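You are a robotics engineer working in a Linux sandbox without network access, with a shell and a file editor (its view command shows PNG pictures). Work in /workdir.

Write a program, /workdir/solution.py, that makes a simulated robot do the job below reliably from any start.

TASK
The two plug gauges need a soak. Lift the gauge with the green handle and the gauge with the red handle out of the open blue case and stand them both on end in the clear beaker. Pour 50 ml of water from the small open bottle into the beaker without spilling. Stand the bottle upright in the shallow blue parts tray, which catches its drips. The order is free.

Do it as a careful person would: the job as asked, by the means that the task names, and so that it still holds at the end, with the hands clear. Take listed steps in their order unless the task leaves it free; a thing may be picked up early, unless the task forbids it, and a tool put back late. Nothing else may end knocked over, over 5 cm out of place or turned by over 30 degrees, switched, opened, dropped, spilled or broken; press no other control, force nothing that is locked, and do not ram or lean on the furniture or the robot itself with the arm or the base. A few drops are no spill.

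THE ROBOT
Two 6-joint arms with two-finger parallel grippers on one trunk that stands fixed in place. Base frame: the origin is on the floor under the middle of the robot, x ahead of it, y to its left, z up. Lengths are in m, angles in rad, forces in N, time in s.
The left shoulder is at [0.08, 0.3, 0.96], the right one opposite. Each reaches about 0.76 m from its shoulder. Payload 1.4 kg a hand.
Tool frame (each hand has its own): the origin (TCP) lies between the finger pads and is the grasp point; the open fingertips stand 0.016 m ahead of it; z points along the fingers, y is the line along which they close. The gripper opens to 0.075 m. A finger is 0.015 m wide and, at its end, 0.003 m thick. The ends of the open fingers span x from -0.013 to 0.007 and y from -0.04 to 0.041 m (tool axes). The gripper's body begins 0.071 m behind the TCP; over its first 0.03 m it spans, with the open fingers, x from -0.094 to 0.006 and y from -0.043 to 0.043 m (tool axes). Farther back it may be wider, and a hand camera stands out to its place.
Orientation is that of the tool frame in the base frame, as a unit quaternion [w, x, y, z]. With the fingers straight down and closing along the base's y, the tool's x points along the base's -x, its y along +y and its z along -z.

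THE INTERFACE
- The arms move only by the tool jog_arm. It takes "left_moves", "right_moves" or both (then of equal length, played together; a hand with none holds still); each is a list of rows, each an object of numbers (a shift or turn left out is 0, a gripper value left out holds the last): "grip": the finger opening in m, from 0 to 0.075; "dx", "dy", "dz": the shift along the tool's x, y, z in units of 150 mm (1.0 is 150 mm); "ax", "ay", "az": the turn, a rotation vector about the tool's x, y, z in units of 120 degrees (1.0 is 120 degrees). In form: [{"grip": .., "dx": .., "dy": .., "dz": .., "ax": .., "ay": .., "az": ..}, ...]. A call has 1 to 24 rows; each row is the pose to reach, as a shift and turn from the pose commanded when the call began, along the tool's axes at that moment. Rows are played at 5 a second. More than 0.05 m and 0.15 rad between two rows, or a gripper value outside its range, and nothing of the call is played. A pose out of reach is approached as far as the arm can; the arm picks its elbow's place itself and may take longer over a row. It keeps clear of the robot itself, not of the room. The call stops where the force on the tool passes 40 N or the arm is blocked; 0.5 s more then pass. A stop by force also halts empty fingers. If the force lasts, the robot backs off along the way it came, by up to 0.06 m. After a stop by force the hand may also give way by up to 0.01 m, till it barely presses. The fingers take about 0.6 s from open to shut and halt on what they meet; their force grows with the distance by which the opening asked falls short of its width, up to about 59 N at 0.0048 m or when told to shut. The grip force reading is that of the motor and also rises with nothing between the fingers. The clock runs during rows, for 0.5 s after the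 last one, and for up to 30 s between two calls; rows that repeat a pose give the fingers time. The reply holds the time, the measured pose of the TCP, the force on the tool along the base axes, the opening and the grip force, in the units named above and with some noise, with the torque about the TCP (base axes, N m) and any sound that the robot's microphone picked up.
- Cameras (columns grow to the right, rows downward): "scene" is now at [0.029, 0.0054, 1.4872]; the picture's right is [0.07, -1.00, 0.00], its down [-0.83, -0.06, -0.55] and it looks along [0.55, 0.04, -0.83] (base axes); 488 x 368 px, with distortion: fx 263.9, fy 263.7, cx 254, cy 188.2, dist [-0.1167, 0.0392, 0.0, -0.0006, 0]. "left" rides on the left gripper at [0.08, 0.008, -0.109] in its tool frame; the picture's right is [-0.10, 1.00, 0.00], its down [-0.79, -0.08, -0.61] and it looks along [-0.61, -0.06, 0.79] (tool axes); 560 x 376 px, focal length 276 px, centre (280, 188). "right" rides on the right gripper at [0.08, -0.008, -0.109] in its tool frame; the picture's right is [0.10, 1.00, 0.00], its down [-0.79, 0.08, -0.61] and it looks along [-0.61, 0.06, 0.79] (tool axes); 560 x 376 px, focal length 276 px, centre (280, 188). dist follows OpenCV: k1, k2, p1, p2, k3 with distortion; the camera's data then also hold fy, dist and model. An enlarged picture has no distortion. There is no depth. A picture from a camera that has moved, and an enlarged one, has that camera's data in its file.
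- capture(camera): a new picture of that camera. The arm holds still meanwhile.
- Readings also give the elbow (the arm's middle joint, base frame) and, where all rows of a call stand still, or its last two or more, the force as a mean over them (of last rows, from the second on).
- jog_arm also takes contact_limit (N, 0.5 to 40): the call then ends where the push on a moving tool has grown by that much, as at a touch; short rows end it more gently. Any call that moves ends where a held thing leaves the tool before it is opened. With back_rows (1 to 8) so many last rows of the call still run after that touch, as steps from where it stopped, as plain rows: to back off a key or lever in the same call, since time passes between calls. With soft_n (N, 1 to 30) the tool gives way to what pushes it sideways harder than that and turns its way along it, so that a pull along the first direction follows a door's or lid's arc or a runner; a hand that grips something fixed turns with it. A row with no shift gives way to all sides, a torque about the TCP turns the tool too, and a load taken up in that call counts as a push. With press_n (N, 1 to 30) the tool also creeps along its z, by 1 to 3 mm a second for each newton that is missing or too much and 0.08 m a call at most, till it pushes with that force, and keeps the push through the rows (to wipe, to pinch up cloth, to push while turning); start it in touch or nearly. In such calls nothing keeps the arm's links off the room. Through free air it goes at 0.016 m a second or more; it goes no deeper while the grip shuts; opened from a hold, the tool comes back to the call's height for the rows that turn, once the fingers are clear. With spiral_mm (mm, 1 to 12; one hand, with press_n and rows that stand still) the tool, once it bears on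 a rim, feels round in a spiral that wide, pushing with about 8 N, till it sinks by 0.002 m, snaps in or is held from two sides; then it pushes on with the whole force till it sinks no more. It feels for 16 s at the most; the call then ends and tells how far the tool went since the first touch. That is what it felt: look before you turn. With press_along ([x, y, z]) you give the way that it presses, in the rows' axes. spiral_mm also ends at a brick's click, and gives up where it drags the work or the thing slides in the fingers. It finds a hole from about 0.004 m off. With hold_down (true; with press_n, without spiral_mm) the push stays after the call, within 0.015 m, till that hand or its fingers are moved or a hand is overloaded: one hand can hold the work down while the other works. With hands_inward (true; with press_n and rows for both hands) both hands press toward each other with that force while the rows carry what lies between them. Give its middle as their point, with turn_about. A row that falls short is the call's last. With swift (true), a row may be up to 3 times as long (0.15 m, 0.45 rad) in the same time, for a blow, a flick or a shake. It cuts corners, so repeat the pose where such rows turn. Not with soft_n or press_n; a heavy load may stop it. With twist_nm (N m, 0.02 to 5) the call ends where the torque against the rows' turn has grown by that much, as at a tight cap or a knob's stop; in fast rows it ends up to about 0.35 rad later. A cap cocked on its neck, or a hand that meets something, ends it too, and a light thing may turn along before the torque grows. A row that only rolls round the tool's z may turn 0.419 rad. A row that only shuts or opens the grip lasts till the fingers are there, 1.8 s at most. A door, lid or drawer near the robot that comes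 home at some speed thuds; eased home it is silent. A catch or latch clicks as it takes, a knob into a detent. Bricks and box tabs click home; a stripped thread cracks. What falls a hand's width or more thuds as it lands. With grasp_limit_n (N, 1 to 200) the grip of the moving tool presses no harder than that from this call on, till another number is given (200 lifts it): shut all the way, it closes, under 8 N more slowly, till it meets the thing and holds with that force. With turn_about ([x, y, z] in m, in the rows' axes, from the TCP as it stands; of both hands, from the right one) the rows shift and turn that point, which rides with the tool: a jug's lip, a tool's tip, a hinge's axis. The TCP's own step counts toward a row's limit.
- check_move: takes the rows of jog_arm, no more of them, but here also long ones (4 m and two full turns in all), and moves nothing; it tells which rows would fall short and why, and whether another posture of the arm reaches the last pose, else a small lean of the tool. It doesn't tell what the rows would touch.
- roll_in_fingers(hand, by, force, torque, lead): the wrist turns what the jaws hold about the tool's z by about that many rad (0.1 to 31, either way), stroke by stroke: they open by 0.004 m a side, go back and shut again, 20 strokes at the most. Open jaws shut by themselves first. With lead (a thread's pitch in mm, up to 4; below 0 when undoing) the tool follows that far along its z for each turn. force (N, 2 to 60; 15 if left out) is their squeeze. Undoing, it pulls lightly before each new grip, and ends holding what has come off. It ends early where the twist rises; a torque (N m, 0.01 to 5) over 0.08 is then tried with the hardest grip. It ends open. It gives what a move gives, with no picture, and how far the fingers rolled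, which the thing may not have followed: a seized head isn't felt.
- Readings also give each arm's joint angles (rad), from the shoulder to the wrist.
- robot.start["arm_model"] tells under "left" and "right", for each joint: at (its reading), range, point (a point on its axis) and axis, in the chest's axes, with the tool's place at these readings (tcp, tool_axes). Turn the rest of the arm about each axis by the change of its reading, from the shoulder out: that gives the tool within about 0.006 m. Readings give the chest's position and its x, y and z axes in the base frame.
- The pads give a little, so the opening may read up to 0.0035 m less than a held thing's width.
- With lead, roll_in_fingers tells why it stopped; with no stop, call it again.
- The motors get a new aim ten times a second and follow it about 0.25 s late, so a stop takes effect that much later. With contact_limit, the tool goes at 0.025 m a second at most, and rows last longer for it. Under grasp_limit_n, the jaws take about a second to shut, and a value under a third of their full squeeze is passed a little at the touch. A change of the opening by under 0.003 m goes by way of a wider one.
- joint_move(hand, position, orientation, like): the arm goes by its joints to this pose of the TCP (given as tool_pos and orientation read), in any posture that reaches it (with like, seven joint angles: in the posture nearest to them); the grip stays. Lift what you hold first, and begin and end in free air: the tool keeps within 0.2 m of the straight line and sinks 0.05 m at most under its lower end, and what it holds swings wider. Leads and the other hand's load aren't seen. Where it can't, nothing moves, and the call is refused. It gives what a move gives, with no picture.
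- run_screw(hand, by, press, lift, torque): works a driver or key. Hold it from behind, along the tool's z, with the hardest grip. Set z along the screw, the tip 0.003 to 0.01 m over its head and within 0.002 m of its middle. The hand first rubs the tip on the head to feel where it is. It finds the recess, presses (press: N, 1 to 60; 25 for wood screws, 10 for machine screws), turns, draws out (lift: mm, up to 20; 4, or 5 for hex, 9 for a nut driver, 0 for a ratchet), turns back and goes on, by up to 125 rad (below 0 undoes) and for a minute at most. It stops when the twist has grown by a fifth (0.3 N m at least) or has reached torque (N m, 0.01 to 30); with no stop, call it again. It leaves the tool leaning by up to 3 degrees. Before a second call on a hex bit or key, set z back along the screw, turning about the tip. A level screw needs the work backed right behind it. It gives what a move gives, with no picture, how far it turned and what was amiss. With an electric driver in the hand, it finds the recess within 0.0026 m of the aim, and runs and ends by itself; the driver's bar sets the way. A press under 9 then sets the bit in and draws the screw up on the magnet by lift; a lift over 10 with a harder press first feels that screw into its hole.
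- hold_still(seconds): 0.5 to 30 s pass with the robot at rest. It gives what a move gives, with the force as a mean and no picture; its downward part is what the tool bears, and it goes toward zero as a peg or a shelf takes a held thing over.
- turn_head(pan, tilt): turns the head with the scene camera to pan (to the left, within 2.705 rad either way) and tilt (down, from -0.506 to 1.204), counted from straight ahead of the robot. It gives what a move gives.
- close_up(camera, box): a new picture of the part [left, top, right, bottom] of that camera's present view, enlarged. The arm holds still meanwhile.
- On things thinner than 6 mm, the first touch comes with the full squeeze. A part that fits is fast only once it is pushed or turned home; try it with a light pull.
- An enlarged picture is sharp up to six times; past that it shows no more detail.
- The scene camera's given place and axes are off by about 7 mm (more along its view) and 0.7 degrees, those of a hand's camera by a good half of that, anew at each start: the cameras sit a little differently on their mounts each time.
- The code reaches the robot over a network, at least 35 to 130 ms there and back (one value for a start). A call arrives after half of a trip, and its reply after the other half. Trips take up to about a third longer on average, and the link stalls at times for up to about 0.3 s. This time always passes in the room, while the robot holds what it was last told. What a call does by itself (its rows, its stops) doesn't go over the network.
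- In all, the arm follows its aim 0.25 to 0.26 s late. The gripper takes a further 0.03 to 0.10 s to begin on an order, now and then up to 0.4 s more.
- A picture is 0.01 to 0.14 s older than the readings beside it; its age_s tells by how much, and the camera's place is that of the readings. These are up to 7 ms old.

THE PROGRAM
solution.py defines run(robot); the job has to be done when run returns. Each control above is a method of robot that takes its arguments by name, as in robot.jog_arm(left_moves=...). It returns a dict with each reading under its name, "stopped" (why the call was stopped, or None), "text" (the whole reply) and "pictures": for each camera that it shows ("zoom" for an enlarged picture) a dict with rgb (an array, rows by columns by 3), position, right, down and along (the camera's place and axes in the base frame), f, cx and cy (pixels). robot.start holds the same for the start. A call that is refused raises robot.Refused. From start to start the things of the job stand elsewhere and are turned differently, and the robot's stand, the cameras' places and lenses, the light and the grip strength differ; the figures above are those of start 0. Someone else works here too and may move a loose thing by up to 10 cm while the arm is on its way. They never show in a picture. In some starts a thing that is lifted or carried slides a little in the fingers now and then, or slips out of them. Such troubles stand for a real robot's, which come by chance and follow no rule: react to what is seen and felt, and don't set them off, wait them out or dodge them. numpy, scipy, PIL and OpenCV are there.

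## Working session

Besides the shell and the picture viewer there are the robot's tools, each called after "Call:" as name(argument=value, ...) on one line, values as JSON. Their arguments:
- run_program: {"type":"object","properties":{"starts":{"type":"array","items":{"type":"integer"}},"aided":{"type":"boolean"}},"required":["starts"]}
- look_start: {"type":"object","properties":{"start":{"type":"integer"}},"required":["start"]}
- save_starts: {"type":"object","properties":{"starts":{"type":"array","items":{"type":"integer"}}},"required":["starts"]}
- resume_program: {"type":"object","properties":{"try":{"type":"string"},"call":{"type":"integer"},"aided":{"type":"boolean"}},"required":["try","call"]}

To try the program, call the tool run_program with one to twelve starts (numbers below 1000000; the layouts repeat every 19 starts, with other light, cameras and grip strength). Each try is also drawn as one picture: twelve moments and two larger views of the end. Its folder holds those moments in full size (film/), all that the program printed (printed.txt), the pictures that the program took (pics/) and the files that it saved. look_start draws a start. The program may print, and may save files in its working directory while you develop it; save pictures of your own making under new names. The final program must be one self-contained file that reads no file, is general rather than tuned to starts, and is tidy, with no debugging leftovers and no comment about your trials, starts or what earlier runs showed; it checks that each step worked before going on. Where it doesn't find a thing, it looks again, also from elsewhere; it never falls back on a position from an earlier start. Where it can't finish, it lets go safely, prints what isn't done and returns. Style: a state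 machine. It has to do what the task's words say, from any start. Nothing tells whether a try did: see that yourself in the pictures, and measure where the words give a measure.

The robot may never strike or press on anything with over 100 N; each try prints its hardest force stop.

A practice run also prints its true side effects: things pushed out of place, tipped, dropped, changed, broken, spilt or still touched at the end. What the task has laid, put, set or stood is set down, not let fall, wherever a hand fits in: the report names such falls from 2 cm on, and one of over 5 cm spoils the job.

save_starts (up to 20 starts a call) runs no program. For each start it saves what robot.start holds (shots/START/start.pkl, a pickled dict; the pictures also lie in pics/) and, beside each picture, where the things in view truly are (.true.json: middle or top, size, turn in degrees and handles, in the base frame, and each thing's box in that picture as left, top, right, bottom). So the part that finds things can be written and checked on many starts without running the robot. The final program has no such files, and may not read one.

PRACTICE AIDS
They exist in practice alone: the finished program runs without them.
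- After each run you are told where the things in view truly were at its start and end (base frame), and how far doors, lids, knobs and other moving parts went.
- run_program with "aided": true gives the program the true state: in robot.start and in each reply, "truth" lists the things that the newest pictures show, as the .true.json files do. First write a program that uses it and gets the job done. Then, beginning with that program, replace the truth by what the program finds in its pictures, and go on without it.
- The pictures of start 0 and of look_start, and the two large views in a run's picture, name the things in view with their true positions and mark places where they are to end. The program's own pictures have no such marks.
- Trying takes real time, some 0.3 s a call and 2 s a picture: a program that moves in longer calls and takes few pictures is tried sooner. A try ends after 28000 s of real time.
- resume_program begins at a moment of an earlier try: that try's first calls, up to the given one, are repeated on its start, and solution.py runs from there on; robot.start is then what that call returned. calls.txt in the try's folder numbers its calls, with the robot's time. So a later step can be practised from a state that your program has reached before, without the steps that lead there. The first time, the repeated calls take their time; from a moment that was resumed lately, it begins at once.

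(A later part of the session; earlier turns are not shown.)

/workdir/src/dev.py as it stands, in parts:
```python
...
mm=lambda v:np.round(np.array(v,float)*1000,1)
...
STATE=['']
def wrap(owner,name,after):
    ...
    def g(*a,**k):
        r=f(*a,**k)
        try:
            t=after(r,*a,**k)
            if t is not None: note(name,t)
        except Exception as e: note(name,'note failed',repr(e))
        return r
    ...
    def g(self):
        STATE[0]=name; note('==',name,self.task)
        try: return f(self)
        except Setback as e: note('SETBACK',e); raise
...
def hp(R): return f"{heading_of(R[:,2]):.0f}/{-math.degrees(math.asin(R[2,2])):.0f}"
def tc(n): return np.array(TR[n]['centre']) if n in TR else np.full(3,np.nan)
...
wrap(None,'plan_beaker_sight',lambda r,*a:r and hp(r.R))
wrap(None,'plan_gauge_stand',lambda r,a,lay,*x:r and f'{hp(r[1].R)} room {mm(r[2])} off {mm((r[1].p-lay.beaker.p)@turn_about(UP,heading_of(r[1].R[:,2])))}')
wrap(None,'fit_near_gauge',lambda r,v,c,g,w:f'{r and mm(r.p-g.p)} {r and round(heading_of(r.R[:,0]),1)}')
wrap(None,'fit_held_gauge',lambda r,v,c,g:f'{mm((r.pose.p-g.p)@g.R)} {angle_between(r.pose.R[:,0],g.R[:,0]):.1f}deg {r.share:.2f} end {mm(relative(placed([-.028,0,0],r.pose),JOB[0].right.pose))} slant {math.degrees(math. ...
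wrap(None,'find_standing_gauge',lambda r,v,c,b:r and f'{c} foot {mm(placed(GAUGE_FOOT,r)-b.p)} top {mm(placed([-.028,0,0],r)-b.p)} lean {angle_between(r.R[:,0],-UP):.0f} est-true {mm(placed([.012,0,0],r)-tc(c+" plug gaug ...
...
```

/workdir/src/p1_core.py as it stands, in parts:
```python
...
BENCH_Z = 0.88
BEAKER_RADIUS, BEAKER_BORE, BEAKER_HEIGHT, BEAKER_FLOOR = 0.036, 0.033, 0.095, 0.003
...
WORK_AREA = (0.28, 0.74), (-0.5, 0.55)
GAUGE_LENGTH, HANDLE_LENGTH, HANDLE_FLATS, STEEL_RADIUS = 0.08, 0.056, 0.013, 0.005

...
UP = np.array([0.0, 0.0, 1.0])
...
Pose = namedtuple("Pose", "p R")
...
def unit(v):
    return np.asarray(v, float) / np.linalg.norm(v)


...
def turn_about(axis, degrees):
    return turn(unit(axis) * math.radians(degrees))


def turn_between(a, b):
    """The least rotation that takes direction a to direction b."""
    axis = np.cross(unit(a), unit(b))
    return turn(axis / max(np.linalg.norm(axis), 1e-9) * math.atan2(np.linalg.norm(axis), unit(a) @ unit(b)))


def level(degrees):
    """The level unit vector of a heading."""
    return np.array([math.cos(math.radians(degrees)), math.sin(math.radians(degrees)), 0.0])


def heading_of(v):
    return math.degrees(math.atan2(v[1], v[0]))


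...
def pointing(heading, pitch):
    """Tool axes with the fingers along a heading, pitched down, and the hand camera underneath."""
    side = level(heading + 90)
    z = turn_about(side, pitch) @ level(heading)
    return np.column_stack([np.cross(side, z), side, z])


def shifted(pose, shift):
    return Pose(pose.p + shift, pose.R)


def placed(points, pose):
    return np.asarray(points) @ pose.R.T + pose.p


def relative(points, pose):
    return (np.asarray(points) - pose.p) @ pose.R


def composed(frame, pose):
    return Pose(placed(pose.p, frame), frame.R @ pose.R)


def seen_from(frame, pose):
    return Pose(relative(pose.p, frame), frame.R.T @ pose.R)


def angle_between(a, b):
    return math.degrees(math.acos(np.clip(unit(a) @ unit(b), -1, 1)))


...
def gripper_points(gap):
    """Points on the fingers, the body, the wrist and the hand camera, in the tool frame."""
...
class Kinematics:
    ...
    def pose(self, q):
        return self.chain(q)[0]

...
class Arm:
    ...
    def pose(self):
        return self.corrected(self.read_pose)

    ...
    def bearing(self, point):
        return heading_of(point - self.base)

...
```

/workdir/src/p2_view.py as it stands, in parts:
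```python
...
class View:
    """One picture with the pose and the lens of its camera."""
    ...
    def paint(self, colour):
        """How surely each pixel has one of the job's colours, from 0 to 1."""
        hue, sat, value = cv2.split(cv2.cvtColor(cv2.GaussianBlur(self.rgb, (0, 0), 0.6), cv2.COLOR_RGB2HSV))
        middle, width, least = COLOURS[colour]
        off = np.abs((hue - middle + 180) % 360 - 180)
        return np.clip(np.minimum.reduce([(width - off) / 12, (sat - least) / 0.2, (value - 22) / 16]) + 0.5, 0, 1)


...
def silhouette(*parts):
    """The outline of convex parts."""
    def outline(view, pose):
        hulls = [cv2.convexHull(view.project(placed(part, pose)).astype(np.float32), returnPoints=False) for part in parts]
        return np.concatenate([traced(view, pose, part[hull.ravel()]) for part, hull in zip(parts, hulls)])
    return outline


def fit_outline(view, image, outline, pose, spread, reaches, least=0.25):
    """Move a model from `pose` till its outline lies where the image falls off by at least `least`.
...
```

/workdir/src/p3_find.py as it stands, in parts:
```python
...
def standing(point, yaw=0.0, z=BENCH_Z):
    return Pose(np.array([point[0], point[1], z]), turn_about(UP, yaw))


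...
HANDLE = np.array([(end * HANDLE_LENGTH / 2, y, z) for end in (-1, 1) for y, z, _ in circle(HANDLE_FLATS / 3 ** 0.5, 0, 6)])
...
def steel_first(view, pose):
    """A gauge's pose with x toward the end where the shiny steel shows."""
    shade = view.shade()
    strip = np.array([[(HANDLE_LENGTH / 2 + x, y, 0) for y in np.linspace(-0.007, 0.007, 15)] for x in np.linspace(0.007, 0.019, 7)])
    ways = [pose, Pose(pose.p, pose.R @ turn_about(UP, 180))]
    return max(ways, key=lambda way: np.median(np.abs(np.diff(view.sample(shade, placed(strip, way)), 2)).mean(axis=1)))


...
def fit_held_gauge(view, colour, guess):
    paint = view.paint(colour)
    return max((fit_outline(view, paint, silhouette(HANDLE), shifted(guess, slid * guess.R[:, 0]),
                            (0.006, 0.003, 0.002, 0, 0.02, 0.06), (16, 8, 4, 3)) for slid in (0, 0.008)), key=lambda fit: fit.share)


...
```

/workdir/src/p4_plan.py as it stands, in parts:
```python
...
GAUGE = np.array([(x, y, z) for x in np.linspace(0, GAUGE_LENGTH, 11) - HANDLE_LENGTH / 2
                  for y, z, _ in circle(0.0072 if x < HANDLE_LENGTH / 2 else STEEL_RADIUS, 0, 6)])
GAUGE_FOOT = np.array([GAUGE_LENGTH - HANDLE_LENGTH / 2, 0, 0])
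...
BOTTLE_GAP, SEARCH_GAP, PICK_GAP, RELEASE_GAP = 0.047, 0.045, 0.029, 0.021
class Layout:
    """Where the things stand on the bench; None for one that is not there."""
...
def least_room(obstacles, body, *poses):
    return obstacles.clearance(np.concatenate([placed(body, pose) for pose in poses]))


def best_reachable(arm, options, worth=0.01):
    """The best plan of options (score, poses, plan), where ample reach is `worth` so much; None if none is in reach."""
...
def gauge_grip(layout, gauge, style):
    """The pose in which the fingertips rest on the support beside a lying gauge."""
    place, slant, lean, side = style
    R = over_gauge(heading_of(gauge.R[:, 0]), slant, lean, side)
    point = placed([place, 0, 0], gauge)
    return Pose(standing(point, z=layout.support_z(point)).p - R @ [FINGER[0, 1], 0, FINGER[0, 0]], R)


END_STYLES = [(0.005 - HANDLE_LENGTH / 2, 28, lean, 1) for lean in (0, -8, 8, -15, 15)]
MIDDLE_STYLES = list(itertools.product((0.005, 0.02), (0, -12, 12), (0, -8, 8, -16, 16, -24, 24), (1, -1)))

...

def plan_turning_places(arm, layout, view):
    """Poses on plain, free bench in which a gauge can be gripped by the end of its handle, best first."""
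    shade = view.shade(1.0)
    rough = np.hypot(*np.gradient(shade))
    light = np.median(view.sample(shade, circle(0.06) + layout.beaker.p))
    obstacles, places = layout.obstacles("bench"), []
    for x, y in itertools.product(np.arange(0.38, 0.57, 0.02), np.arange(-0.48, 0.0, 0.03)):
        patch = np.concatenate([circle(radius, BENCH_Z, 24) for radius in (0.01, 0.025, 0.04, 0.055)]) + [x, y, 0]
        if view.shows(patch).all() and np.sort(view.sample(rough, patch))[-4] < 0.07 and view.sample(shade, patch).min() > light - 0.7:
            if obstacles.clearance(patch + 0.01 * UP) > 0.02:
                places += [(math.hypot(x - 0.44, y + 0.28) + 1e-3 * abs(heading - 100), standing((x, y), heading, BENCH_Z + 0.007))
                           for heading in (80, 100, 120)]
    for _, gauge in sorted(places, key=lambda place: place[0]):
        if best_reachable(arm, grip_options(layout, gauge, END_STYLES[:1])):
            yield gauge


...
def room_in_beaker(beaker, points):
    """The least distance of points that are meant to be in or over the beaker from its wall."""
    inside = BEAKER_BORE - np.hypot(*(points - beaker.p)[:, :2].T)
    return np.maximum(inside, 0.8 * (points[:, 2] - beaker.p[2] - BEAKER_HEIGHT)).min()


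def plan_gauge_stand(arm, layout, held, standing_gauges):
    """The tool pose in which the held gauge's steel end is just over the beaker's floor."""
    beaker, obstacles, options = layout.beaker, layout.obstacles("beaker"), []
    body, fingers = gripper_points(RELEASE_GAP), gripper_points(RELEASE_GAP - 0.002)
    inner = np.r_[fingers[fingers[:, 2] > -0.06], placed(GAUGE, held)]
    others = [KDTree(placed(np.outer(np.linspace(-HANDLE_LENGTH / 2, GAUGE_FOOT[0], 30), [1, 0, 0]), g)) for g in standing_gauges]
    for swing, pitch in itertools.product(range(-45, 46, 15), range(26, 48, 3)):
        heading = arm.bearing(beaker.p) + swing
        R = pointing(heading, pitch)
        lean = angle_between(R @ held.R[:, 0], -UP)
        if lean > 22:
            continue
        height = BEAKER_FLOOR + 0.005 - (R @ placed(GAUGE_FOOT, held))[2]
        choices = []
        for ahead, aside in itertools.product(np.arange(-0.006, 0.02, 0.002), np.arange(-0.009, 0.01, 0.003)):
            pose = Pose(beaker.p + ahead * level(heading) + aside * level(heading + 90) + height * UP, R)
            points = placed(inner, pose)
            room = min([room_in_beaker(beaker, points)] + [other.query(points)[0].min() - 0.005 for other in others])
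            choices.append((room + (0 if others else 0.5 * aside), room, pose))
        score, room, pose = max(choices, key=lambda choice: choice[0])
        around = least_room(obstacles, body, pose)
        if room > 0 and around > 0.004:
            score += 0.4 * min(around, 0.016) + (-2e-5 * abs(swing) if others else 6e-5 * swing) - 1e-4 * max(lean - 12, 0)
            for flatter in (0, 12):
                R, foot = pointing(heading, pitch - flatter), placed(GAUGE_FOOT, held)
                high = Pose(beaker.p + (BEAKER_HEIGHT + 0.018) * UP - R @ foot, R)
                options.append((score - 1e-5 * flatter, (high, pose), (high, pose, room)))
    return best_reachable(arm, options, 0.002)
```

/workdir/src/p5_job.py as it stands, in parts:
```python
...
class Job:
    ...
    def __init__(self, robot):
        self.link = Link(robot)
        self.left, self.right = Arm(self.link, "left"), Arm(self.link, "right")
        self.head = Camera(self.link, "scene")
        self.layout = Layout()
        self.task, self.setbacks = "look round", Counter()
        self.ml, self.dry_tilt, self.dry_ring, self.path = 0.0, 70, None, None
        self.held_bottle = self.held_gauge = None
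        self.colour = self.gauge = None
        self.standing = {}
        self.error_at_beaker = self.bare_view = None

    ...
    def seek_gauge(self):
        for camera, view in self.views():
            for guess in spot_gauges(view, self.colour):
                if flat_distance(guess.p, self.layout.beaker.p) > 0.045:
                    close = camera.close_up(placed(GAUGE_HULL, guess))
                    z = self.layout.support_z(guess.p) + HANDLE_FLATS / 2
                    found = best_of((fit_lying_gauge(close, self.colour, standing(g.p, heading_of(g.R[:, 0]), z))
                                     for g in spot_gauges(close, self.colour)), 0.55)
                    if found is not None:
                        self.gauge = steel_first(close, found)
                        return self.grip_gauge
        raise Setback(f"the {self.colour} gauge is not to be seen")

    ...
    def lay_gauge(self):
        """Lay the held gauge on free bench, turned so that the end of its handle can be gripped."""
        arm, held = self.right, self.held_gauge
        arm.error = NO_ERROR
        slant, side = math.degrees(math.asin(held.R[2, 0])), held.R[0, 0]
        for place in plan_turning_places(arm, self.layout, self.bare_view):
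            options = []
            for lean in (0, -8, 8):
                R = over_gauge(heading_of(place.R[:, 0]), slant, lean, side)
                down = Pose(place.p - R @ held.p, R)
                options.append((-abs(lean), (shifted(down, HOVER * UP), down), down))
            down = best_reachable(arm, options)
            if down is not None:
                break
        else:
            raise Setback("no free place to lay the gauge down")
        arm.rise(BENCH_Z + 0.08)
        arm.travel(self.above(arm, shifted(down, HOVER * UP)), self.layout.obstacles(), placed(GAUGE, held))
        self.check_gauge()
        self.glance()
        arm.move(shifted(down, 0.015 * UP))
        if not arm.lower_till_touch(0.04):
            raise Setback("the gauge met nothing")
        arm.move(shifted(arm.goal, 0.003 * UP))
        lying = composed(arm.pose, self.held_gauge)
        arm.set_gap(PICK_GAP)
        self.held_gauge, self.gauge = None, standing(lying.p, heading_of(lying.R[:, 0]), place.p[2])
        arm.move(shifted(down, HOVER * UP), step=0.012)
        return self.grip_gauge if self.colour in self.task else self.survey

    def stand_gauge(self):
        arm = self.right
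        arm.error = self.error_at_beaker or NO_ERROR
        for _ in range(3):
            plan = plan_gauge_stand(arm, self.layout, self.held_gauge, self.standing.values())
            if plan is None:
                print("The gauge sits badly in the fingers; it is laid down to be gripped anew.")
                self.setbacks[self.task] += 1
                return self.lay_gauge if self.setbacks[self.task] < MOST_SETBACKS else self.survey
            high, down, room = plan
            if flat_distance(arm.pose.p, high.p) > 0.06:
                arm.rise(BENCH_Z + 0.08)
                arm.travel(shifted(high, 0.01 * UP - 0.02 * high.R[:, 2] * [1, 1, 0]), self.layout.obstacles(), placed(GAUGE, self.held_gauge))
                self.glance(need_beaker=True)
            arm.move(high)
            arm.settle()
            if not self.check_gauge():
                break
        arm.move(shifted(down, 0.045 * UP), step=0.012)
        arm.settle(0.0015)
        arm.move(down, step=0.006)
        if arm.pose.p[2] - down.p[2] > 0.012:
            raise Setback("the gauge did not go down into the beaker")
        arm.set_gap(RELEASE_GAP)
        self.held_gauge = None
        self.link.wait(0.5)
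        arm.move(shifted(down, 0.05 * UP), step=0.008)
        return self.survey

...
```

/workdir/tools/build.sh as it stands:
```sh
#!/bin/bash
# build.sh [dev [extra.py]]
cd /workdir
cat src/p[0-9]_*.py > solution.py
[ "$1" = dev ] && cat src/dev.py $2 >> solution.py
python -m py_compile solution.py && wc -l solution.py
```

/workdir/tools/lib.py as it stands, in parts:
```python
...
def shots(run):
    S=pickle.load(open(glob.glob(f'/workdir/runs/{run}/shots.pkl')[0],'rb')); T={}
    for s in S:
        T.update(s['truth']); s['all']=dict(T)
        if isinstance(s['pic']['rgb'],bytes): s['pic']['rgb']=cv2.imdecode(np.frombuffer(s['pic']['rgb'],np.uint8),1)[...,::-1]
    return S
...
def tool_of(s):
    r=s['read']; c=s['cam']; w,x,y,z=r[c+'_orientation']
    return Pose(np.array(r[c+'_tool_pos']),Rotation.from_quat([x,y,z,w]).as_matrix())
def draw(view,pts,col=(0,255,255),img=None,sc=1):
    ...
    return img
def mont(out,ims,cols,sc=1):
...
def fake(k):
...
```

View /workdir/view/a.png

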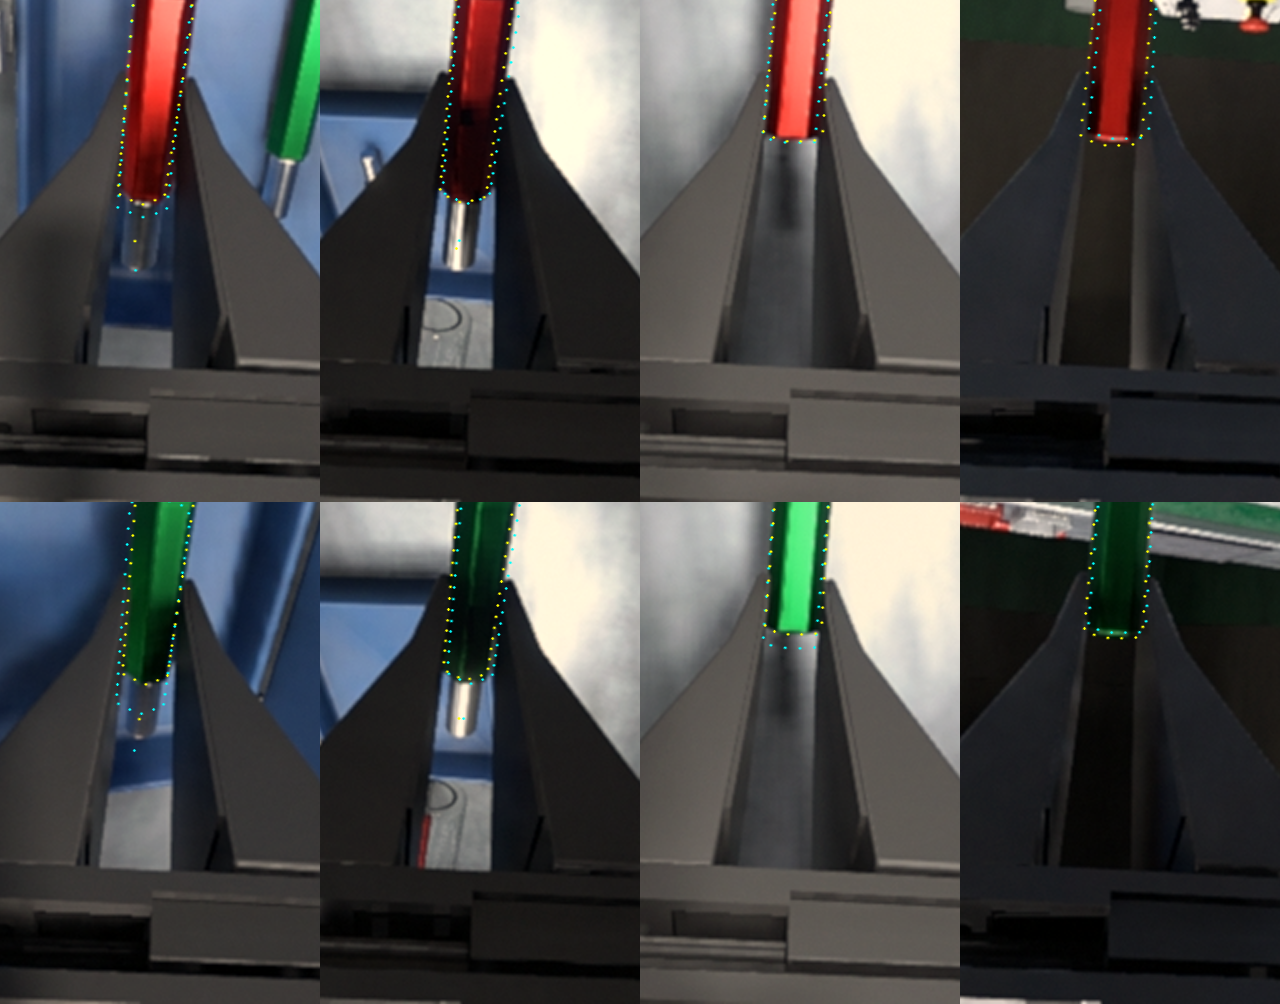

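```bash
cd /workdir; cat > /tmp/t23.py <<'E'
exec(open('/workdir/tools/lib.py').read())
S=shots('010_start0')
def hv(s):
    v=View(s['pic']); tool=tool_of(s); err=Pose(*s['error']); true=Pose(tool.p+err.p,err.R@tool.R)
    v.pose=composed(true,shifted(seen_from(tool,v.pose),s['misfit'])); return v,true
ims=[]
for i,j in ((19,19),(20,19),(25,25),(29,25),(42,42),(43,42),(48,48),(52,48)):
    s=S[i]; v,tool=hv(s); g=composed(tool,Pose(*S[j]['hg'])); o=silhouette(HANDLE)
    f=fit_outline(v,v.paint(s['colour']),o,g,(0.006,0.006,0.002,0,0.02,0),(16,8,4,3))
    print(i,'shift in gauge axes',(f.pose.p-g.p)@g.R*1000,f.share,'end in tool',relative(placed([-.028,0,0],f.pose),tool)*1000,'was',relative(placed([-.028,0,0],g),tool)*1000,'y',g.R[:,1]@tool.R)
    im=draw(v,placed(o(v,g)[::2,:3],g),(255,255,0),sc=2); im=draw(v,placed(o(v,f.pose)[::2,:3],f.pose),(0,255,255),im,sc=2)
    im=draw(v,placed([GAUGE_FOOT],g),(255,255,0),im,sc=2);im=draw(v,placed([GAUGE_FOOT],f.pose),(0,255,255),im,sc=2)
    ims.append(im[0:560,480:640])
mont('/workdir/view/a.png',ims,8,1)
E
python3 /tmp/t23.py | cut -c1-330
```

```text
19 shift in gauge axes [-0.656   5.6486  0.1278] 0.6875 end in tool [32.5501 -0.0207 10.6252] was [30.7343  0.     16.0141] y [ 0.2079  0.     -0.9781]
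20 shift in gauge axes [ 1.9217 -7.8978  0.7662] 0.825 end in tool [27.2104 -0.4158 23.3393] was [30.7343 -0.     16.0141] y [ 0.2079  0.     -0.9781]
25 shift in gauge axes [-0.9029 -3.7954  0.9154] 0.7875 end in tool [-6.7062  0.6273 10.4   ] was [-4.1284  0.      7.472 ] y [ 0.4695  0.     -0.8829]
29 shift in gauge axes [-2.4612 -4.5834 -0.165 ] 0.7875 end in tool [-8.4505  0.2557 10.3649] was [-4.1284  0.      7.472 ] y [ 0.4695 -0.     -0.8829]
42 shift in gauge axes [ -0.6484 -10.6828  -1.1177] 0.7375 end in tool [30.6481  1.2442 19.954 ] was [30.      0.      9.2712] y [-0.  0. -1.]
43 shift in gauge axes [ -0.0139 -13.2353  -0.0553] 0.7375 end in tool [30.0127  0.314  22.5064] was [30.     -0.      9.2712] y [-0.  0. -1.]
48 shift in gauge axes [ 2.1554 -5.3648  0.6198] 0.875 end in tool [-4.7411  1.0437 13.2222] was [-4.1284 -0.      7.472 ] y [ 0.4695  0.     -0.8829]
52 shift in gauge axes [ 0.8446 -5.6983 -0.1923] 0.55 end in tool [-6.0562 -0.5254 12.9008] was [-4.1284 -0.      7.472 ] y [ 0.4695  0.     -0.8829]
```

View /workdir/view/a.png

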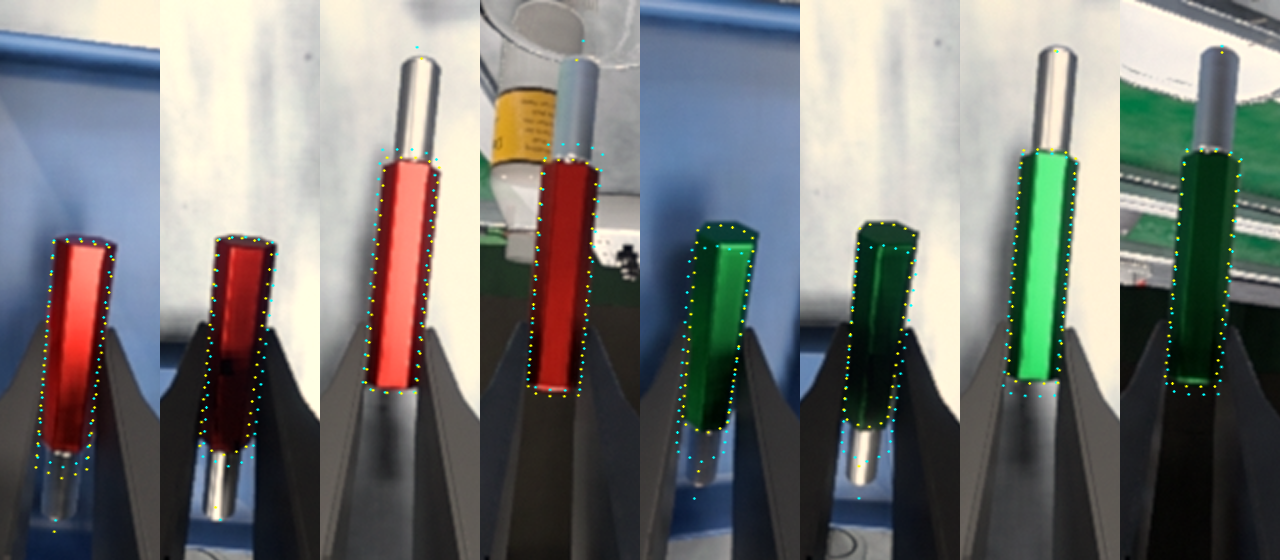

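```bash
cd /workdir; python3 - <<'E'
p='src/p1_core.py'; s=open(p).read()
s=s.replace("0.08, 0.056, 0.013, 0.005","0.08, 0.054, 0.013, 0.005")
open(p,'w').write(s)
p='src/p3_find.py'; s=open(p).read()
s=s.replace("(0.006, 0.003, 0.002, 0, 0.02, 0.06), (16, 8, 4, 3)) for slid in (0, 0.008))","(0.006, 0, 0.001, 0, 0.02, 0), (16, 8, 4, 3)) for slid in (0, 0.008, -0.008))")
open(p,'w').write(s)
p='src/p4_plan.py'; s=open(p).read()
s=s.replace('''END_STYLES = [(0.005 - HANDLE_LENGTH / 2, 28, lean, 1) for lean in (0, -8, 8, -15, 15)]
''','''def end_styles(slant):
    return [(0.005 - HANDLE_LENGTH / 2, slant, lean, 1) for lean in (0, -8, 8, -15, 15)]


''')
s=s.replace("def plan_turning_places(arm, layout, view):","def plan_turning_places(arm, layout, view, slant):").replace("END_STYLES[:1]","end_styles(slant)[:1]")
a=s.index('def plan_gauge_stand')
s=s[:a]+'''def resting_lean(beaker, gauge):
    """How far a gauge that is let go on the beaker's floor will lean, once its handle has tipped against the wall."""
    foot, free = (placed(GAUGE_FOOT, gauge) - beaker.p)[:2], BEAKER_BORE - HANDLE_FLATS / 2
    way = unit(-gauge.R[:2, 0] if angle_between(gauge.R[:, 0], -UP) > 5 else -foot)
    span = math.sqrt(max((foot @ way) ** 2 + free ** 2 - foot @ foot, 0)) - foot @ way
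    return math.degrees(math.asin(span / GAUGE_LENGTH))


Stand = namedtuple("Stand", "score high down room")


def plan_gauge_stand(arm, layout, held, standing_gauges):
    """The tool poses in which the held gauge's steel end is over the beaker's rim and just over its floor."""
    beaker, obstacles, options = layout.beaker, layout.obstacles("beaker"), []
    body, fingers, foot = gripper_points(RELEASE_GAP), gripper_points(RELEASE_GAP - 0.002), placed(GAUGE_FOOT, held)
    inner = np.r_[fingers[fingers[:, 2] > -0.06], placed(GAUGE, held)]
    spine = np.outer(np.linspace(-HANDLE_LENGTH / 2, GAUGE_FOOT[0], 30), [1, 0, 0])
    others = [KDTree(placed(spine, gauge)) for gauge in standing_gauges]
    for swing, pitch in itertools.product(range(-45, 46, 15), range(26, 48, 3)):
        heading = arm.bearing(beaker.p) + swing
        R = pointing(heading, pitch)
        if angle_between(R @ held.R[:, 0], -UP) > 22:
            continue
        height = BEAKER_FLOOR + 0.004 - (R @ foot)[2]
        choices = []
        for ahead, aside in itertools.product(np.arange(-0.002, 0.02, 0.002), np.arange(-0.009, 0.01, 0.003)):
            pose = Pose(beaker.p + ahead * level(heading) + aside * level(heading + 90) + height * UP, R)
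            points = placed(inner, pose)
            room = min([room_in_beaker(beaker, points)] + [other.query(points)[0].min() - 0.006 for other in others])
            lean = resting_lean(beaker, composed(pose, held))
            choices.append((room - 2e-4 * max(lean - 17, 0) + (0 if others else 0.5 * aside), room, pose))
        score, room, pose = max(choices, key=lambda choice: choice[0])
        around = least_room(obstacles, body, pose)
        if room > -0.002 and around > 0.004:
            score += 0.4 * min(around, 0.016) + (-2e-5 * abs(swing) if others else 6e-5 * swing)
            for flatter in (0, 12):
                R = pointing(heading, pitch - flatter)
                high = Pose(beaker.p + (BEAKER_HEIGHT + 0.018) * UP - R @ foot, R)
                options.append((score - 1e-5 * flatter, (high, pose), Stand(score, high, pose, room)))
    return best_reachable(arm, options, 0.002)


def plan_slant(arm, layout, standing_gauges):
    """The slant of the fingers to a gauge with which it is best stood in the beaker."""
    def score(slant):
        gauge = standing((0, 0), z=BENCH_Z + 0.007)
        held = seen_from(gauge_grip(Layout(), gauge, end_styles(slant)[0]), gauge)
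        plan = plan_gauge_stand(arm, layout, held, standing_gauges)
        return -1 if plan is None else plan.score
    return max((28, 22, 34), key=score)
'''
open(p,'w').write(s)
p='src/p5_job.py'; s=open(p).read()
s=s.replace("END_STYLES","end_styles(self.slant)").replace("self.layout, self.bare_view)","self.layout, self.bare_view, self.slant)")
s=s.replace("self.colour = self.gauge = None","self.colour = self.gauge = self.slant = None")
s=s.replace("                        self.gauge = steel_first(close, found)\n","                        self.gauge = steel_first(close, found)\n                        self.slant = plan_slant(self.right, self.layout, self.standing.values())\n")
s=s.replace("            high, down, room = plan\n","            high, down = plan.high, plan.down\n")
open(p,'w').write(s)
p='src/dev.py'; s=open(p).read()
s=s.replace("""wrap(None,'plan_gauge_stand',lambda r,a,lay,*x:r and f'{hp(r[1].R)} room {mm(r[2])} off {mm((r[1].p-lay.beaker.p)@turn_about(UP,heading_of(r[1].R[:,2])))}')""",
"""wrap(None,'plan_gauge_stand',lambda r,a,lay,h,*x:f'{hp(r.down.R)} room {mm(r.room)} off {mm((r.down.p-lay.beaker.p)@turn_about(UP,heading_of(r.down.R[:,2])))} foot {mm(placed(GAUGE_FOOT,composed(r.down,h))-lay.beaker.p)} rest {resting_lean(lay.beaker,composed(r.down,h)):.0f}' if r and STATE[0]=='stand_gauge' else None)
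wrap(None,'plan_slant',lambda r,*a:r)
wrap(None,'gauge_grip',lambda r,l,g,st:None)""")
s=s.replace("[-.028,0,0]","[-.027,0,0]").replace("[.012,0,0]","[.013,0,0]")
s=s.replace("""f"true tilt {t['tilt']} foot {t['foot_top_z'][0]}\"""","""f"true tilt {t['tilt']} z {t['foot_top_z']} at {mm(tc(n)-tc('sample beaker'))[:2]}\"""")
open(p,'w').write(s)
E
cat > /tmp/t24.py <<'E'
exec(open('/workdir/tools/lib.py').read())
for k in range(19):
    s,T,L,A,lay=fake(k); lay.bottle=standing(lay.tray.p); t0=time.time(); o=f'{k:2d} '; st=[]
    for n in range(2):
        sl=plan_slant(A,lay,st); G=standing((.44,-.28),100,.887); held=seen_from(gauge_grip(Layout(),G,end_styles(sl)[0]),G)
        r=plan_gauge_stand(A,lay,held,st)
        if r is None: o+=' None'; break
        g=composed(r.down,held); rest=resting_lean(lay.beaker,g); ft=placed(GAUGE_FOOT,g)-[0,0,.004]
        o+=f" | sl{sl} {hp(r.down.R)} room {r.room*1000:.1f} lean {angle_between(g.R[:,0],-UP):.0f} rest {rest:.0f} foot {np.round((ft-lay.beaker.p)[:2]*1000)}"
        ax=unit(g.R[:,0]*[1,1,0])*math.sin(math.radians(rest))-UP*math.cos(math.radians(rest))
        st.append(Pose(ft-ax*GAUGE_FOOT[0],turn_between([1,0,0],ax)))
    print(o,f'{time.time()-t0:.1f}s')
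E
python3 /tmp/t24.py
```

```text
 0  | sl34 77/41 room 2.9 lean 7 rest 15 foot [-8.  6.] | sl34 32/41 room 5.4 lean 7 rest 15 foot [7. 1.] 13.1s
 1  | sl34 88/41 room 2.9 lean 7 rest 15 foot [-9.  4.] | sl34 43/41 room 5.4 lean 7 rest 15 foot [6. 2.] 12.2s
 2  | sl34 82/41 room 2.9 lean 7 rest 15 foot [-8.  5.] | sl34 37/41 room 5.4 lean 7 rest 15 foot [7. 1.] 9.0s
 3  | sl34 90/41 room 2.9 lean 7 rest 15 foot [-9.  4.] | sl34 45/41 room 5.4 lean 7 rest 15 foot [6. 2.] 9.8s
 4  | sl34 31/41 room 2.9 lean 7 rest 15 foot [-1. 10.] | sl34 31/41 room 3.0 lean 7 rest 19 foot [ 3. -5.] 13.3s
 5  | sl34 91/41 room 2.9 lean 7 rest 15 foot [-9.  4.] | sl34 46/41 room 5.4 lean 7 rest 15 foot [6. 2.] 8.2s
 6  | sl34 81/41 room 2.9 lean 7 rest 15 foot [-8.  5.] | sl34 36/41 room 5.4 lean 7 rest 15 foot [7. 1.] 7.7s
 7  | sl34 81/41 room 2.9 lean 7 rest 15 foot [-8.  5.] | sl34 36/41 room 5.4 lean 7 rest 15 foot [7. 1.] 8.7s
 8  | sl34 89/41 room 2.9 lean 7 rest 15 foot [-9.  4.] | sl34 44/41 room 5.4 lean 7 rest 15 foot [6. 2.] 8.2s
 9  | sl34 92/41 room 2.9 lean 7 rest 15 foot [-9.  4.] | sl34 47/41 room 5.4 lean 7 rest 15 foot [6. 2.] 9.1s
10  | sl28 53/35 room 0.7 lean 7 rest 13 foot [-3. 11.] | sl28 23/35 room 3.3 lean 7 rest 13 foot [9. 1.] 10.7s
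11  | sl34 77/41 room 2.9 lean 7 rest 15 foot [-8.  6.] | sl34 32/41 room 5.4 lean 7 rest 15 foot [7. 1.] 8.8s
12  | sl34 82/41 room 2.9 lean 7 rest 15 foot [-8.  5.] | sl34 37/41 room 5.4 lean 7 rest 15 foot [7. 1.] 13.3s
13  | sl22 52/29 room 0.5 lean 7 rest 12 foot [ 1. 11.] | sl22 22/29 room 0.9 lean 7 rest 11 foot [12.  1.] 13.5s
14  | sl34 78/41 room 2.9 lean 7 rest 15 foot [-8.  6.] | sl34 33/41 room 5.4 lean 7 rest 15 foot [7. 1.] 9.4s
15  | sl34 79/41 room 2.9 lean 7 rest 15 foot [-8.  6.] | sl34 34/41 room 5.4 lean 7 rest 15 foot [7. 1.] 9.8s
16  | sl34 76/41 room 2.9 lean 7 rest 15 foot [-8.  6.] | sl34 31/41 room 5.4 lean 7 rest 15 foot [7. 0.] 10.0s
17  | sl34 64/41 room 2.9 lean 7 rest 15 foot [-6.  8.] | sl34 19/41 room 5.4 lean 7 rest 15 foot [ 7. -1.] 11.4s
18  | sl34 67/41 room 2.9 lean 7 rest 15 foot [-7.  7.] | sl34 22/41 room 5.4 lean 7 rest 15 foot [ 7. -1.] 9.8s
```

```bash
cd /workdir; tools/build.sh dev; cat > tools/lg.sh <<'E'
#!/bin/bash
# short log of runs
for d in "$@"; do for r in /workdir/runs/$d; do echo "#### $r"; grep -v "fit_rim\|fit_foot_ring\|fit_standing_bottle\|fit_held_bottle\|== survey\|fit_fingertips\|== right_b\|== pour\|== tip_b" $r/log.txt | sed 's/ stand the//; s/ gauge$//; s/case \[.*//' | cut -c1-${W:-175}; done; done
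E
chmod +x tools/lg.sh
```

```text
1627 solution.py
```

Call:
run_program(starts=[1,2,3], aided=true)

```text
start 1: the program ran to its end; ended at 426 s after 377 calls; force stops 0; side effects: none; picture: runs/011_start1/film.png
truly, at the start (base frame, m): green plug gauge middle [0.541, -0.15, 0.89], turned 180.0 degrees; sample beaker middle [0.46, 0.067, 0.927], turned -81.0 degrees; red plug gauge middle [0.491, -0.15, 0.89], turned 180.0 degrees; small water bottle middle [0.579, 0.091, 0.95], turned -14.0 degrees; parts tray top [0.43, 0.208, 0.884], turned 173.0 degrees; blue parts tray middle [0.43, 0.208, 0.889], turned 173.0 degrees; water bottle cap middle [0.45, 0.45, 0.887], turned -180.0 degrees; gauge case catch middle [0.449, -0.128, 0.905], slid to 0.022 (shut 0.0, open 0.022); blue gauge case middle [0.519, -0.15, 0.894], turned -180.0 degrees; gauge case lid middle [0.606, -0.151, 0.971], turned to 105.0 degrees (shut 0.0, open 105.0); belt speed dial middle [0.545, 0.59, 0.946], turned to 0.0 degrees (shut -90.0, open 90.0)
truly, at the end (base frame, m): green plug gauge middle [0.542, -0.15, 0.89], turned 180.0 degrees; sample beaker middle [0.451, 0.07, 0.927], turned -79.0 degrees; red plug gauge middle [0.451, 0.083, 0.924], turned 137.0 degrees; small water bottle middle [0.434, 0.209, 0.954], turned 14.0 degrees; parts tray top [0.43, 0.208, 0.884], turned 173.0 degrees; belt emergency stop middle [0.455, 0.59, 0.961], slid to 0.0 (shut 0.0, open 0.008); water bottle cap middle [0.45, 0.45, 0.887], turned -180.0 degrees; belt speed dial middle [0.545, 0.59, 0.946], turned to 0.0 degrees (shut -90.0, open 90.0); blue parts tray middle [0.43, 0.208, 0.889], turned 173.0 degrees; right lane switch middle [0.545, 0.685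, 0.943], turned to 0.0 degrees (shut -45.0, open 45.0)
truly, parts that move: gauge case catch slides from 0 (shut) to 22 (open) mm: 22 at the start, 22 to 22 on the way, 22 at the end; gauge case lid turns from 0 (shut) to 105 (open) degrees: 105 at the start, 105 to 105 on the way, 105 at the end; belt speed dial turns from -90 (shut) to 90 (open) degrees: 0 at the start, 0 to 0 on the way, 0 at the end; belt emergency stop slides from 0 (shut) to 8 (open) mm: 0 at the start, 0 to 0 on the way, 0 at the end; right lane switch turns from -45 (shut) to 45 (open) degrees: 0 at the start, 0 to 0 on the way, 0 at the end; left lane switch turns from -45 (shut) to 45 (open) degrees: 0 at the start, 0 to 0 on the way, 0 at the end
Setback in 'pour': the bottle slid in the fingers
Setback in 'stand the green gauge': no way to the gauge is clear
Setback in 'stand the green gauge': no way to the gauge is clear
Setback in 'stand the green gauge': no way to the gauge is clear
Setback in 'stand the green gauge': no way to the gauge is clear
Setback in 'stand the green gauge': no way to the gauge is clear
50 ml are in the beaker. Not done: stand the green gauge

start 2: the program ran to its end; ended at 555 s after 437 calls; force stops 2, the hardest at 40 N; side effects: none; picture: runs/011_start2/film.png
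truly, at the start (base frame, m): green plug gauge middle [0.541, -0.15, 0.89], turned 180.0 degrees; sample beaker middle [0.474, 0.017, 0.927], turned 145.0 degrees; red plug gauge middle [0.491, -0.15, 0.89], turned 180.0 degrees; small water bottle middle [0.596, 0.241, 0.95], turned -150.0 degrees; parts tray top [0.436, 0.249, 0.884], turned 21.0 degrees; blue parts tray middle [0.436, 0.249, 0.889], turned 21.0 degrees; water bottle cap middle [0.45, 0.45, 0.887], turned -180.0 degrees; gauge case catch middle [0.449, -0.128, 0.905], slid to 0.022 (shut 0.0, open 0.022); blue gauge case middle [0.519, -0.15, 0.894], turned -180.0 degrees; gauge case lid middle [0.606, -0.151, 0.971], turned to 105.0 degrees (shut 0.0, open 105.0); belt speed dial middle [0.545, 0.59, 0.946], turned to 0.0 degrees (shut -90.0, open 90.0)
truly, at the end (base frame, m): green plug gauge middle [0.541, -0.15, 0.89], turned 180.0 degrees; sample beaker middle [0.553, 0.008, 0.927], turned 145.0 degrees; red plug gauge middle [0.554, 0.011, 0.917], turned 125.0 degrees; small water bottle middle [0.443, 0.241, 0.954], turned 118.0 degrees; parts tray top [0.437, 0.249, 0.884], turned 21.0 degrees; water bottle cap middle [0.45, 0.45, 0.887], turned -180.0 degrees; belt emergency stop middle [0.455, 0.59, 0.961], slid to 0.0 (shut 0.0, open 0.008); blue parts tray middle [0.437, 0.249, 0.889], turned 21.0 degrees; belt speed dial middle [0.545, 0.59, 0.946], turned to 0.0 degrees (shut -90.0, open 90.0); right lane switch middle [0.545, 0.685, 0.943], turned to 0.0 degrees (shut -45.0, open 45.0); gauge case catch middle [0.449, -0.128, 0.905], slid to 0.022 (shut 0.0, open 0.022)
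truly, parts that move: gauge case catch slides from 0 (shut) to 22 (open) mm: 22 at the start, 22 to 22 on the way, 22 at the end; gauge case lid turns from 0 (shut) to 105 (open) degrees: 105 at the start, 105 to 105 on the way, 105 at the end; belt speed dial turns from -90 (shut) to 90 (open) degrees: 0 at the start, 0 to 0 on the way, 0 at the end; belt emergency stop slides from 0 (shut) to 8 (open) mm: 0 at the start, 0 to 0 on the way, 0 at the end; right lane switch turns from -45 (shut) to 45 (open) degrees: 0 at the start, 0 to 0 on the way, 0 at the end; left lane switch turns from -45 (shut) to 45 (open) degrees: 0 at the start, 0 to 0 on the way, 0 at the end
Setback in 'sight the beaker': the hand's camera does not see the beaker where it was
Setback in 'pour': the bottle slid in the fingers
Setback in 'look round': the left arm stopped short: stopped in row 1 (left hand): the force on the tool passed its limit at 40 N (the readings are from after the stop); the commanded pose is now the measured one
Setback in 'pour': the bottle slid in the fingers
Setback in 'look round': the left arm stopped short: stopped in row 1 (left hand): the force on the tool passed its limit at 40 N (the readings are from after the stop); the commanded pose is now the measured one
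Setback in 'pour': the bottle slid in the fingers
Setback in 'pour': the bottle slid in the fingers
Setback in 'pour': the bottle slid in the fingers
Setback in 'stand the green gauge': no way to the gauge is clear
Setback in 'stand the green gauge': no way to the gauge is clear
Setback in 'stand the green gauge': no way to the gauge is clear
Setback in 'stand the green gauge': no way to the gauge is clear
Setback in 'stand the green gauge': no way to the gauge is clear
20 ml are in the beaker. Not done: pour, stand the green gauge

start 3: the program ran to its end; ended at 354 s after 290 calls; force stops 0; side effects: none; picture: runs/011_start3/film.png
truly, at the start (base frame, m): green plug gauge middle [0.491, -0.1, 0.89], turned 180.0 degrees; sample beaker middle [0.418, 0.053, 0.927], turned 96.0 degrees; red plug gauge middle [0.441, -0.1, 0.89], turned 180.0 degrees; small water bottle middle [0.49, 0.295, 0.95], turned 18.0 degrees; parts tray top [0.38, 0.24, 0.884], turned -90.0 degrees; blue parts tray middle [0.38, 0.24, 0.889], turned -90.0 degrees; water bottle cap middle [0.4, 0.5, 0.887], turned -180.0 degrees; gauge case catch middle [0.399, -0.078, 0.905], slid to 0.022 (shut 0.0, open 0.022)
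truly, at the end (base frame, m): green plug gauge middle [0.416, 0.07, 0.924], turned 140.0 degrees; sample beaker middle [0.418, 0.053, 0.927], turned 96.0 degrees; red plug gauge middle [0.441, -0.1, 0.89], turned -180.0 degrees; small water bottle middle [0.378, 0.247, 0.954], turned -2.0 degrees; parts tray top [0.38, 0.24, 0.884], turned -90.0 degrees; water bottle cap middle [0.4, 0.5, 0.887], turned -180.0 degrees; belt emergency stop middle [0.405, 0.64, 0.961], slid to 0.0 (shut 0.0, open 0.008); blue parts tray middle [0.38, 0.24, 0.889], turned -90.0 degrees; belt speed dial middle [0.495, 0.64, 0.946], turned to 0.0 degrees (shut -90.0, open 90.0); right lane switch middle [0.495, 0.735, 0.943], turned to 0.0 degrees (shut -45.0, open 45.0)
truly, parts that move: gauge case catch slides from 0 (shut) to 22 (open) mm: 22 at the start, 22 to 22 on the way, 22 at the end; gauge case lid turns from 0 (shut) to 105 (open) degrees: 105 at the start, 105 to 105 on the way, 105 at the end; belt emergency stop slides from 0 (shut) to 8 (open) mm: 0 at the start, 0 to 0 on the way, 0 at the end; belt speed dial turns from -90 (shut) to 90 (open) degrees: 0 at the start, 0 to 0 on the way, 0 at the end; right lane switch turns from -45 (shut) to 45 (open) degrees: 0 at the start, 0 to 0 on the way, 0 at the end
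Setback in 'stand the red gauge': the case has been moved
Setback in 'stand the red gauge': the case has been moved
Setback in 'stand the red gauge': the case has been moved
Setback in 'stand the red gauge': the case has been moved
Setback in 'stand the red gauge': the case has been moved
51 ml are in the beaker. Not done: stand the red gauge
```

```bash
cd /workdir; grep -n "" runs/011_start2/log.txt | sed -n '8,75p' | grep -v "fit_rim\|fit_standing" | cut -d: -f2- | cut -c1-170
```

```text
[7 14s] plan_beaker_sight 37/50
[12 27s] fit_near_beaker 0.29 el 36
[12 27s] learn_error right [-48.7  27.2 -11.9] [-3.5  2.3  0. ] scene off [-88.7   8.    0. ]
[12 27s] SETBACK the hand's camera does not see the beaker where it was
[12 27s] == recover sight the beaker
[12 29s] == survey look round
[17 35s] fit_foot_ring [-0.9 -0.1] 0.88 ml before 0.0
[17 35s] inspect_beaker ml 0.0 case [ 0.523 -0.155] tray [0.436 0.24 ] bottle [0.592 0.231] beaker [ 0.556 -0.001]
[17 35s] == sight_beaker sight the beaker
[17 35s] plan_beaker_sight 31/50
[22 50s] fit_near_beaker 0.95 el 36
[22 50s] learn_error right [-5.3 -6.7  0.1] [-1.7 -0.1  0. ] scene off [-4.2 -4.8  0. ]
[22 55s] == grip_bottle pour
[22 55s] plan_bottle_grip 43/24
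[26 60s] fit_near_bottle [10.2  3.4  0.6] [-0.0508  0.022   0.9985]
[27 67s] fit_near_bottle [-6.9 -2.2  1.1] [0.1115 0.1502 0.9823]
[27 72s] set_gap left 0.047 short [ 0.6 -0.6 -0.2]
[28 72s] fit_held_bottle [-6.  -1.6  9.8] 2.5deg 0.69 est-true [-0.8  3.1  2.5] tilt 9.1 true tilt 2 z [0.88, 1.021] at [ 38. 234.]
[29 73s] fit_held_bottle [-0.1 -0.6  0.3] 1.5deg 0.74 est-true [-1.3  2.6  2.7] tilt 9.8 true tilt 3 z [0.915, 1.058] at [ 36. 235.]
[30 76s] fit_held_bottle [-0.4  0.3  0.2] 1.2deg 0.78 est-true [-2.3  5.4  4.7] tilt 1.5 true tilt 9 z [0.994, 1.142] at [ 31. 226.]
[30 76s] == tip_bottle pour
[30 76s] plan_pour -140 75 [170.  132.2  94.4  77.1  46.5  37.4  33.6  44.1]
[33 83s] fit_held_bottle [-8.5 -1.6  4.9] 10.4deg 0.60 est-true [ 1.8 -2.5 15.7] tilt 10.7 true tilt 8 z [0.994, 1.142] at [78. 62.]
[35 92s] fit_near_beaker 0.93 el 41
[35 92s] learn_error left [  1.4   0.3 -17.5] [0.7 5.3 0. ] scene off [-4.2 -4.8  0. ]
[36 92s] fit_held_bottle [ 3.7  0.9 -1.3] 4.1deg 0.54 est-true [ 5.2 -3.3 -1.4] tilt 53.4 true tilt 50 z [0.927, 1.068] at [61. 62.]
[36 99s] == pour pour
[37 99s] fit_foot_ring [-0.9 -0.1] 0.88 ml before 0.0 tilt 70.0
[38 102s] fit_foot_ring [-0.9 -0.1] 0.86 ml before 0.0 tilt 71.7
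[39 102s] fit_held_bottle [-0.1  0.9  0.1] 1.2deg 0.53 est-true [ 2.9 -1.6  4.1] tilt 70.9 true tilt 69 z [0.946, 1.058] at [55. 51.]
[40 105s] fit_foot_ring [-0.9 -0. ] 0.85 ml before 0.1 tilt 74.0
[41 105s] fit_held_bottle [-1.9  0.1  0.9] 4.4deg 0.57 est-true [ 1.7 -4.2  3.5] tilt 70.8 true tilt 71 z [0.951, 1.058] at [56. 52.]
[41 105s] SETBACK the bottle slid in the fingers
[41 105s] == recover pour
[41 105s] == right_bottle look round
[41 111s] == survey look round
[41 115s] SETBACK the left arm stopped short: stopped in row 1 (left hand): the force on the tool passed its limit at 40 N (the readings are from after the stop); the com
[41 115s] == recover look round
[41 116s] == survey look round
[42 120s] fit_held_bottle [-3.8  0.5  0.4] 1.7deg 0.61 est-true [ 6.8 -6.5 -2. ] tilt 2.4 true tilt 1 z [1.023, 1.164] at [62. 68.]
[46 126s] fit_foot_ring [-1.1  0.2] 0.86 ml before 0.0 tilt 1.6
[46 126s] inspect_beaker ml 0.0 case [ 0.522 -0.157] tray [0.435 0.239] bottle None beaker [ 0.555 -0.003]
[46 126s] == tip_bottle pour
[46 126s] plan_pour -140 75 [170.  132.2  94.4  72.4  43.3  34.9  35.5  45. ]
[49 135s] fit_held_bottle [ 1.7 -1.6  1.9] 1.6deg 0.62 est-true [ 6.7 -5.2 -1.8] tilt 1.4 true tilt 2 z [1.0, 1.143] at [68. 68.]
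[51 143s] fit_near_beaker 0.93 el 41
[51 143s] learn_error left [ -0.1  -4.9 -19.2] [0.7 5.2 0. ] scene off [-4.6 -6.6  0. ]
[52 143s] fit_held_bottle [ 0.9  0.5 -1.3] 2.1deg 0.56 est-true [ 3.7 -7.1  0.2] tilt 53.3 true tilt 54 z [0.946, 1.082] at [59. 57.]
[52 149s] == pour pour
[53 149s] fit_foot_ring [-1.1  0.4] 0.84 ml before 0.0 tilt 70.2
[54 152s] fit_foot_ring [-1.1  0.4] 0.84 ml before 0.0 tilt 72.1
[55 152s] fit_held_bottle [ 2.1  3.1 -2.7] 2.1deg 0.49 est-true [ 0.9 -7.6  2.7] tilt 70.0 true tilt 71 z [0.952, 1.06] at [58. 61.]
[55 152s] SETBACK the bottle slid in the fingers
[55 152s] == recover pour
[55 152s] == right_bottle look round
[55 158s] == survey look round
[55 161s] SETBACK the left arm stopped short: stopped in row 1 (left hand): the force on the tool passed its limit at 40 N (the readings are from after the stop); the com
[55 161s] == recover look round
[55 163s] == survey look round
[56 167s] fit_held_bottle [-1.6 -2.2  2.2] 2.5deg 0.62 est-true [ 3.7 -9.8 -3.4] tilt 3.6 true tilt 1 z [1.015, 1.156] at [55. 77.]
[60 172s] fit_foot_ring [-0.8 -0.2] 0.80 ml before 0.0 tilt 1.1
```

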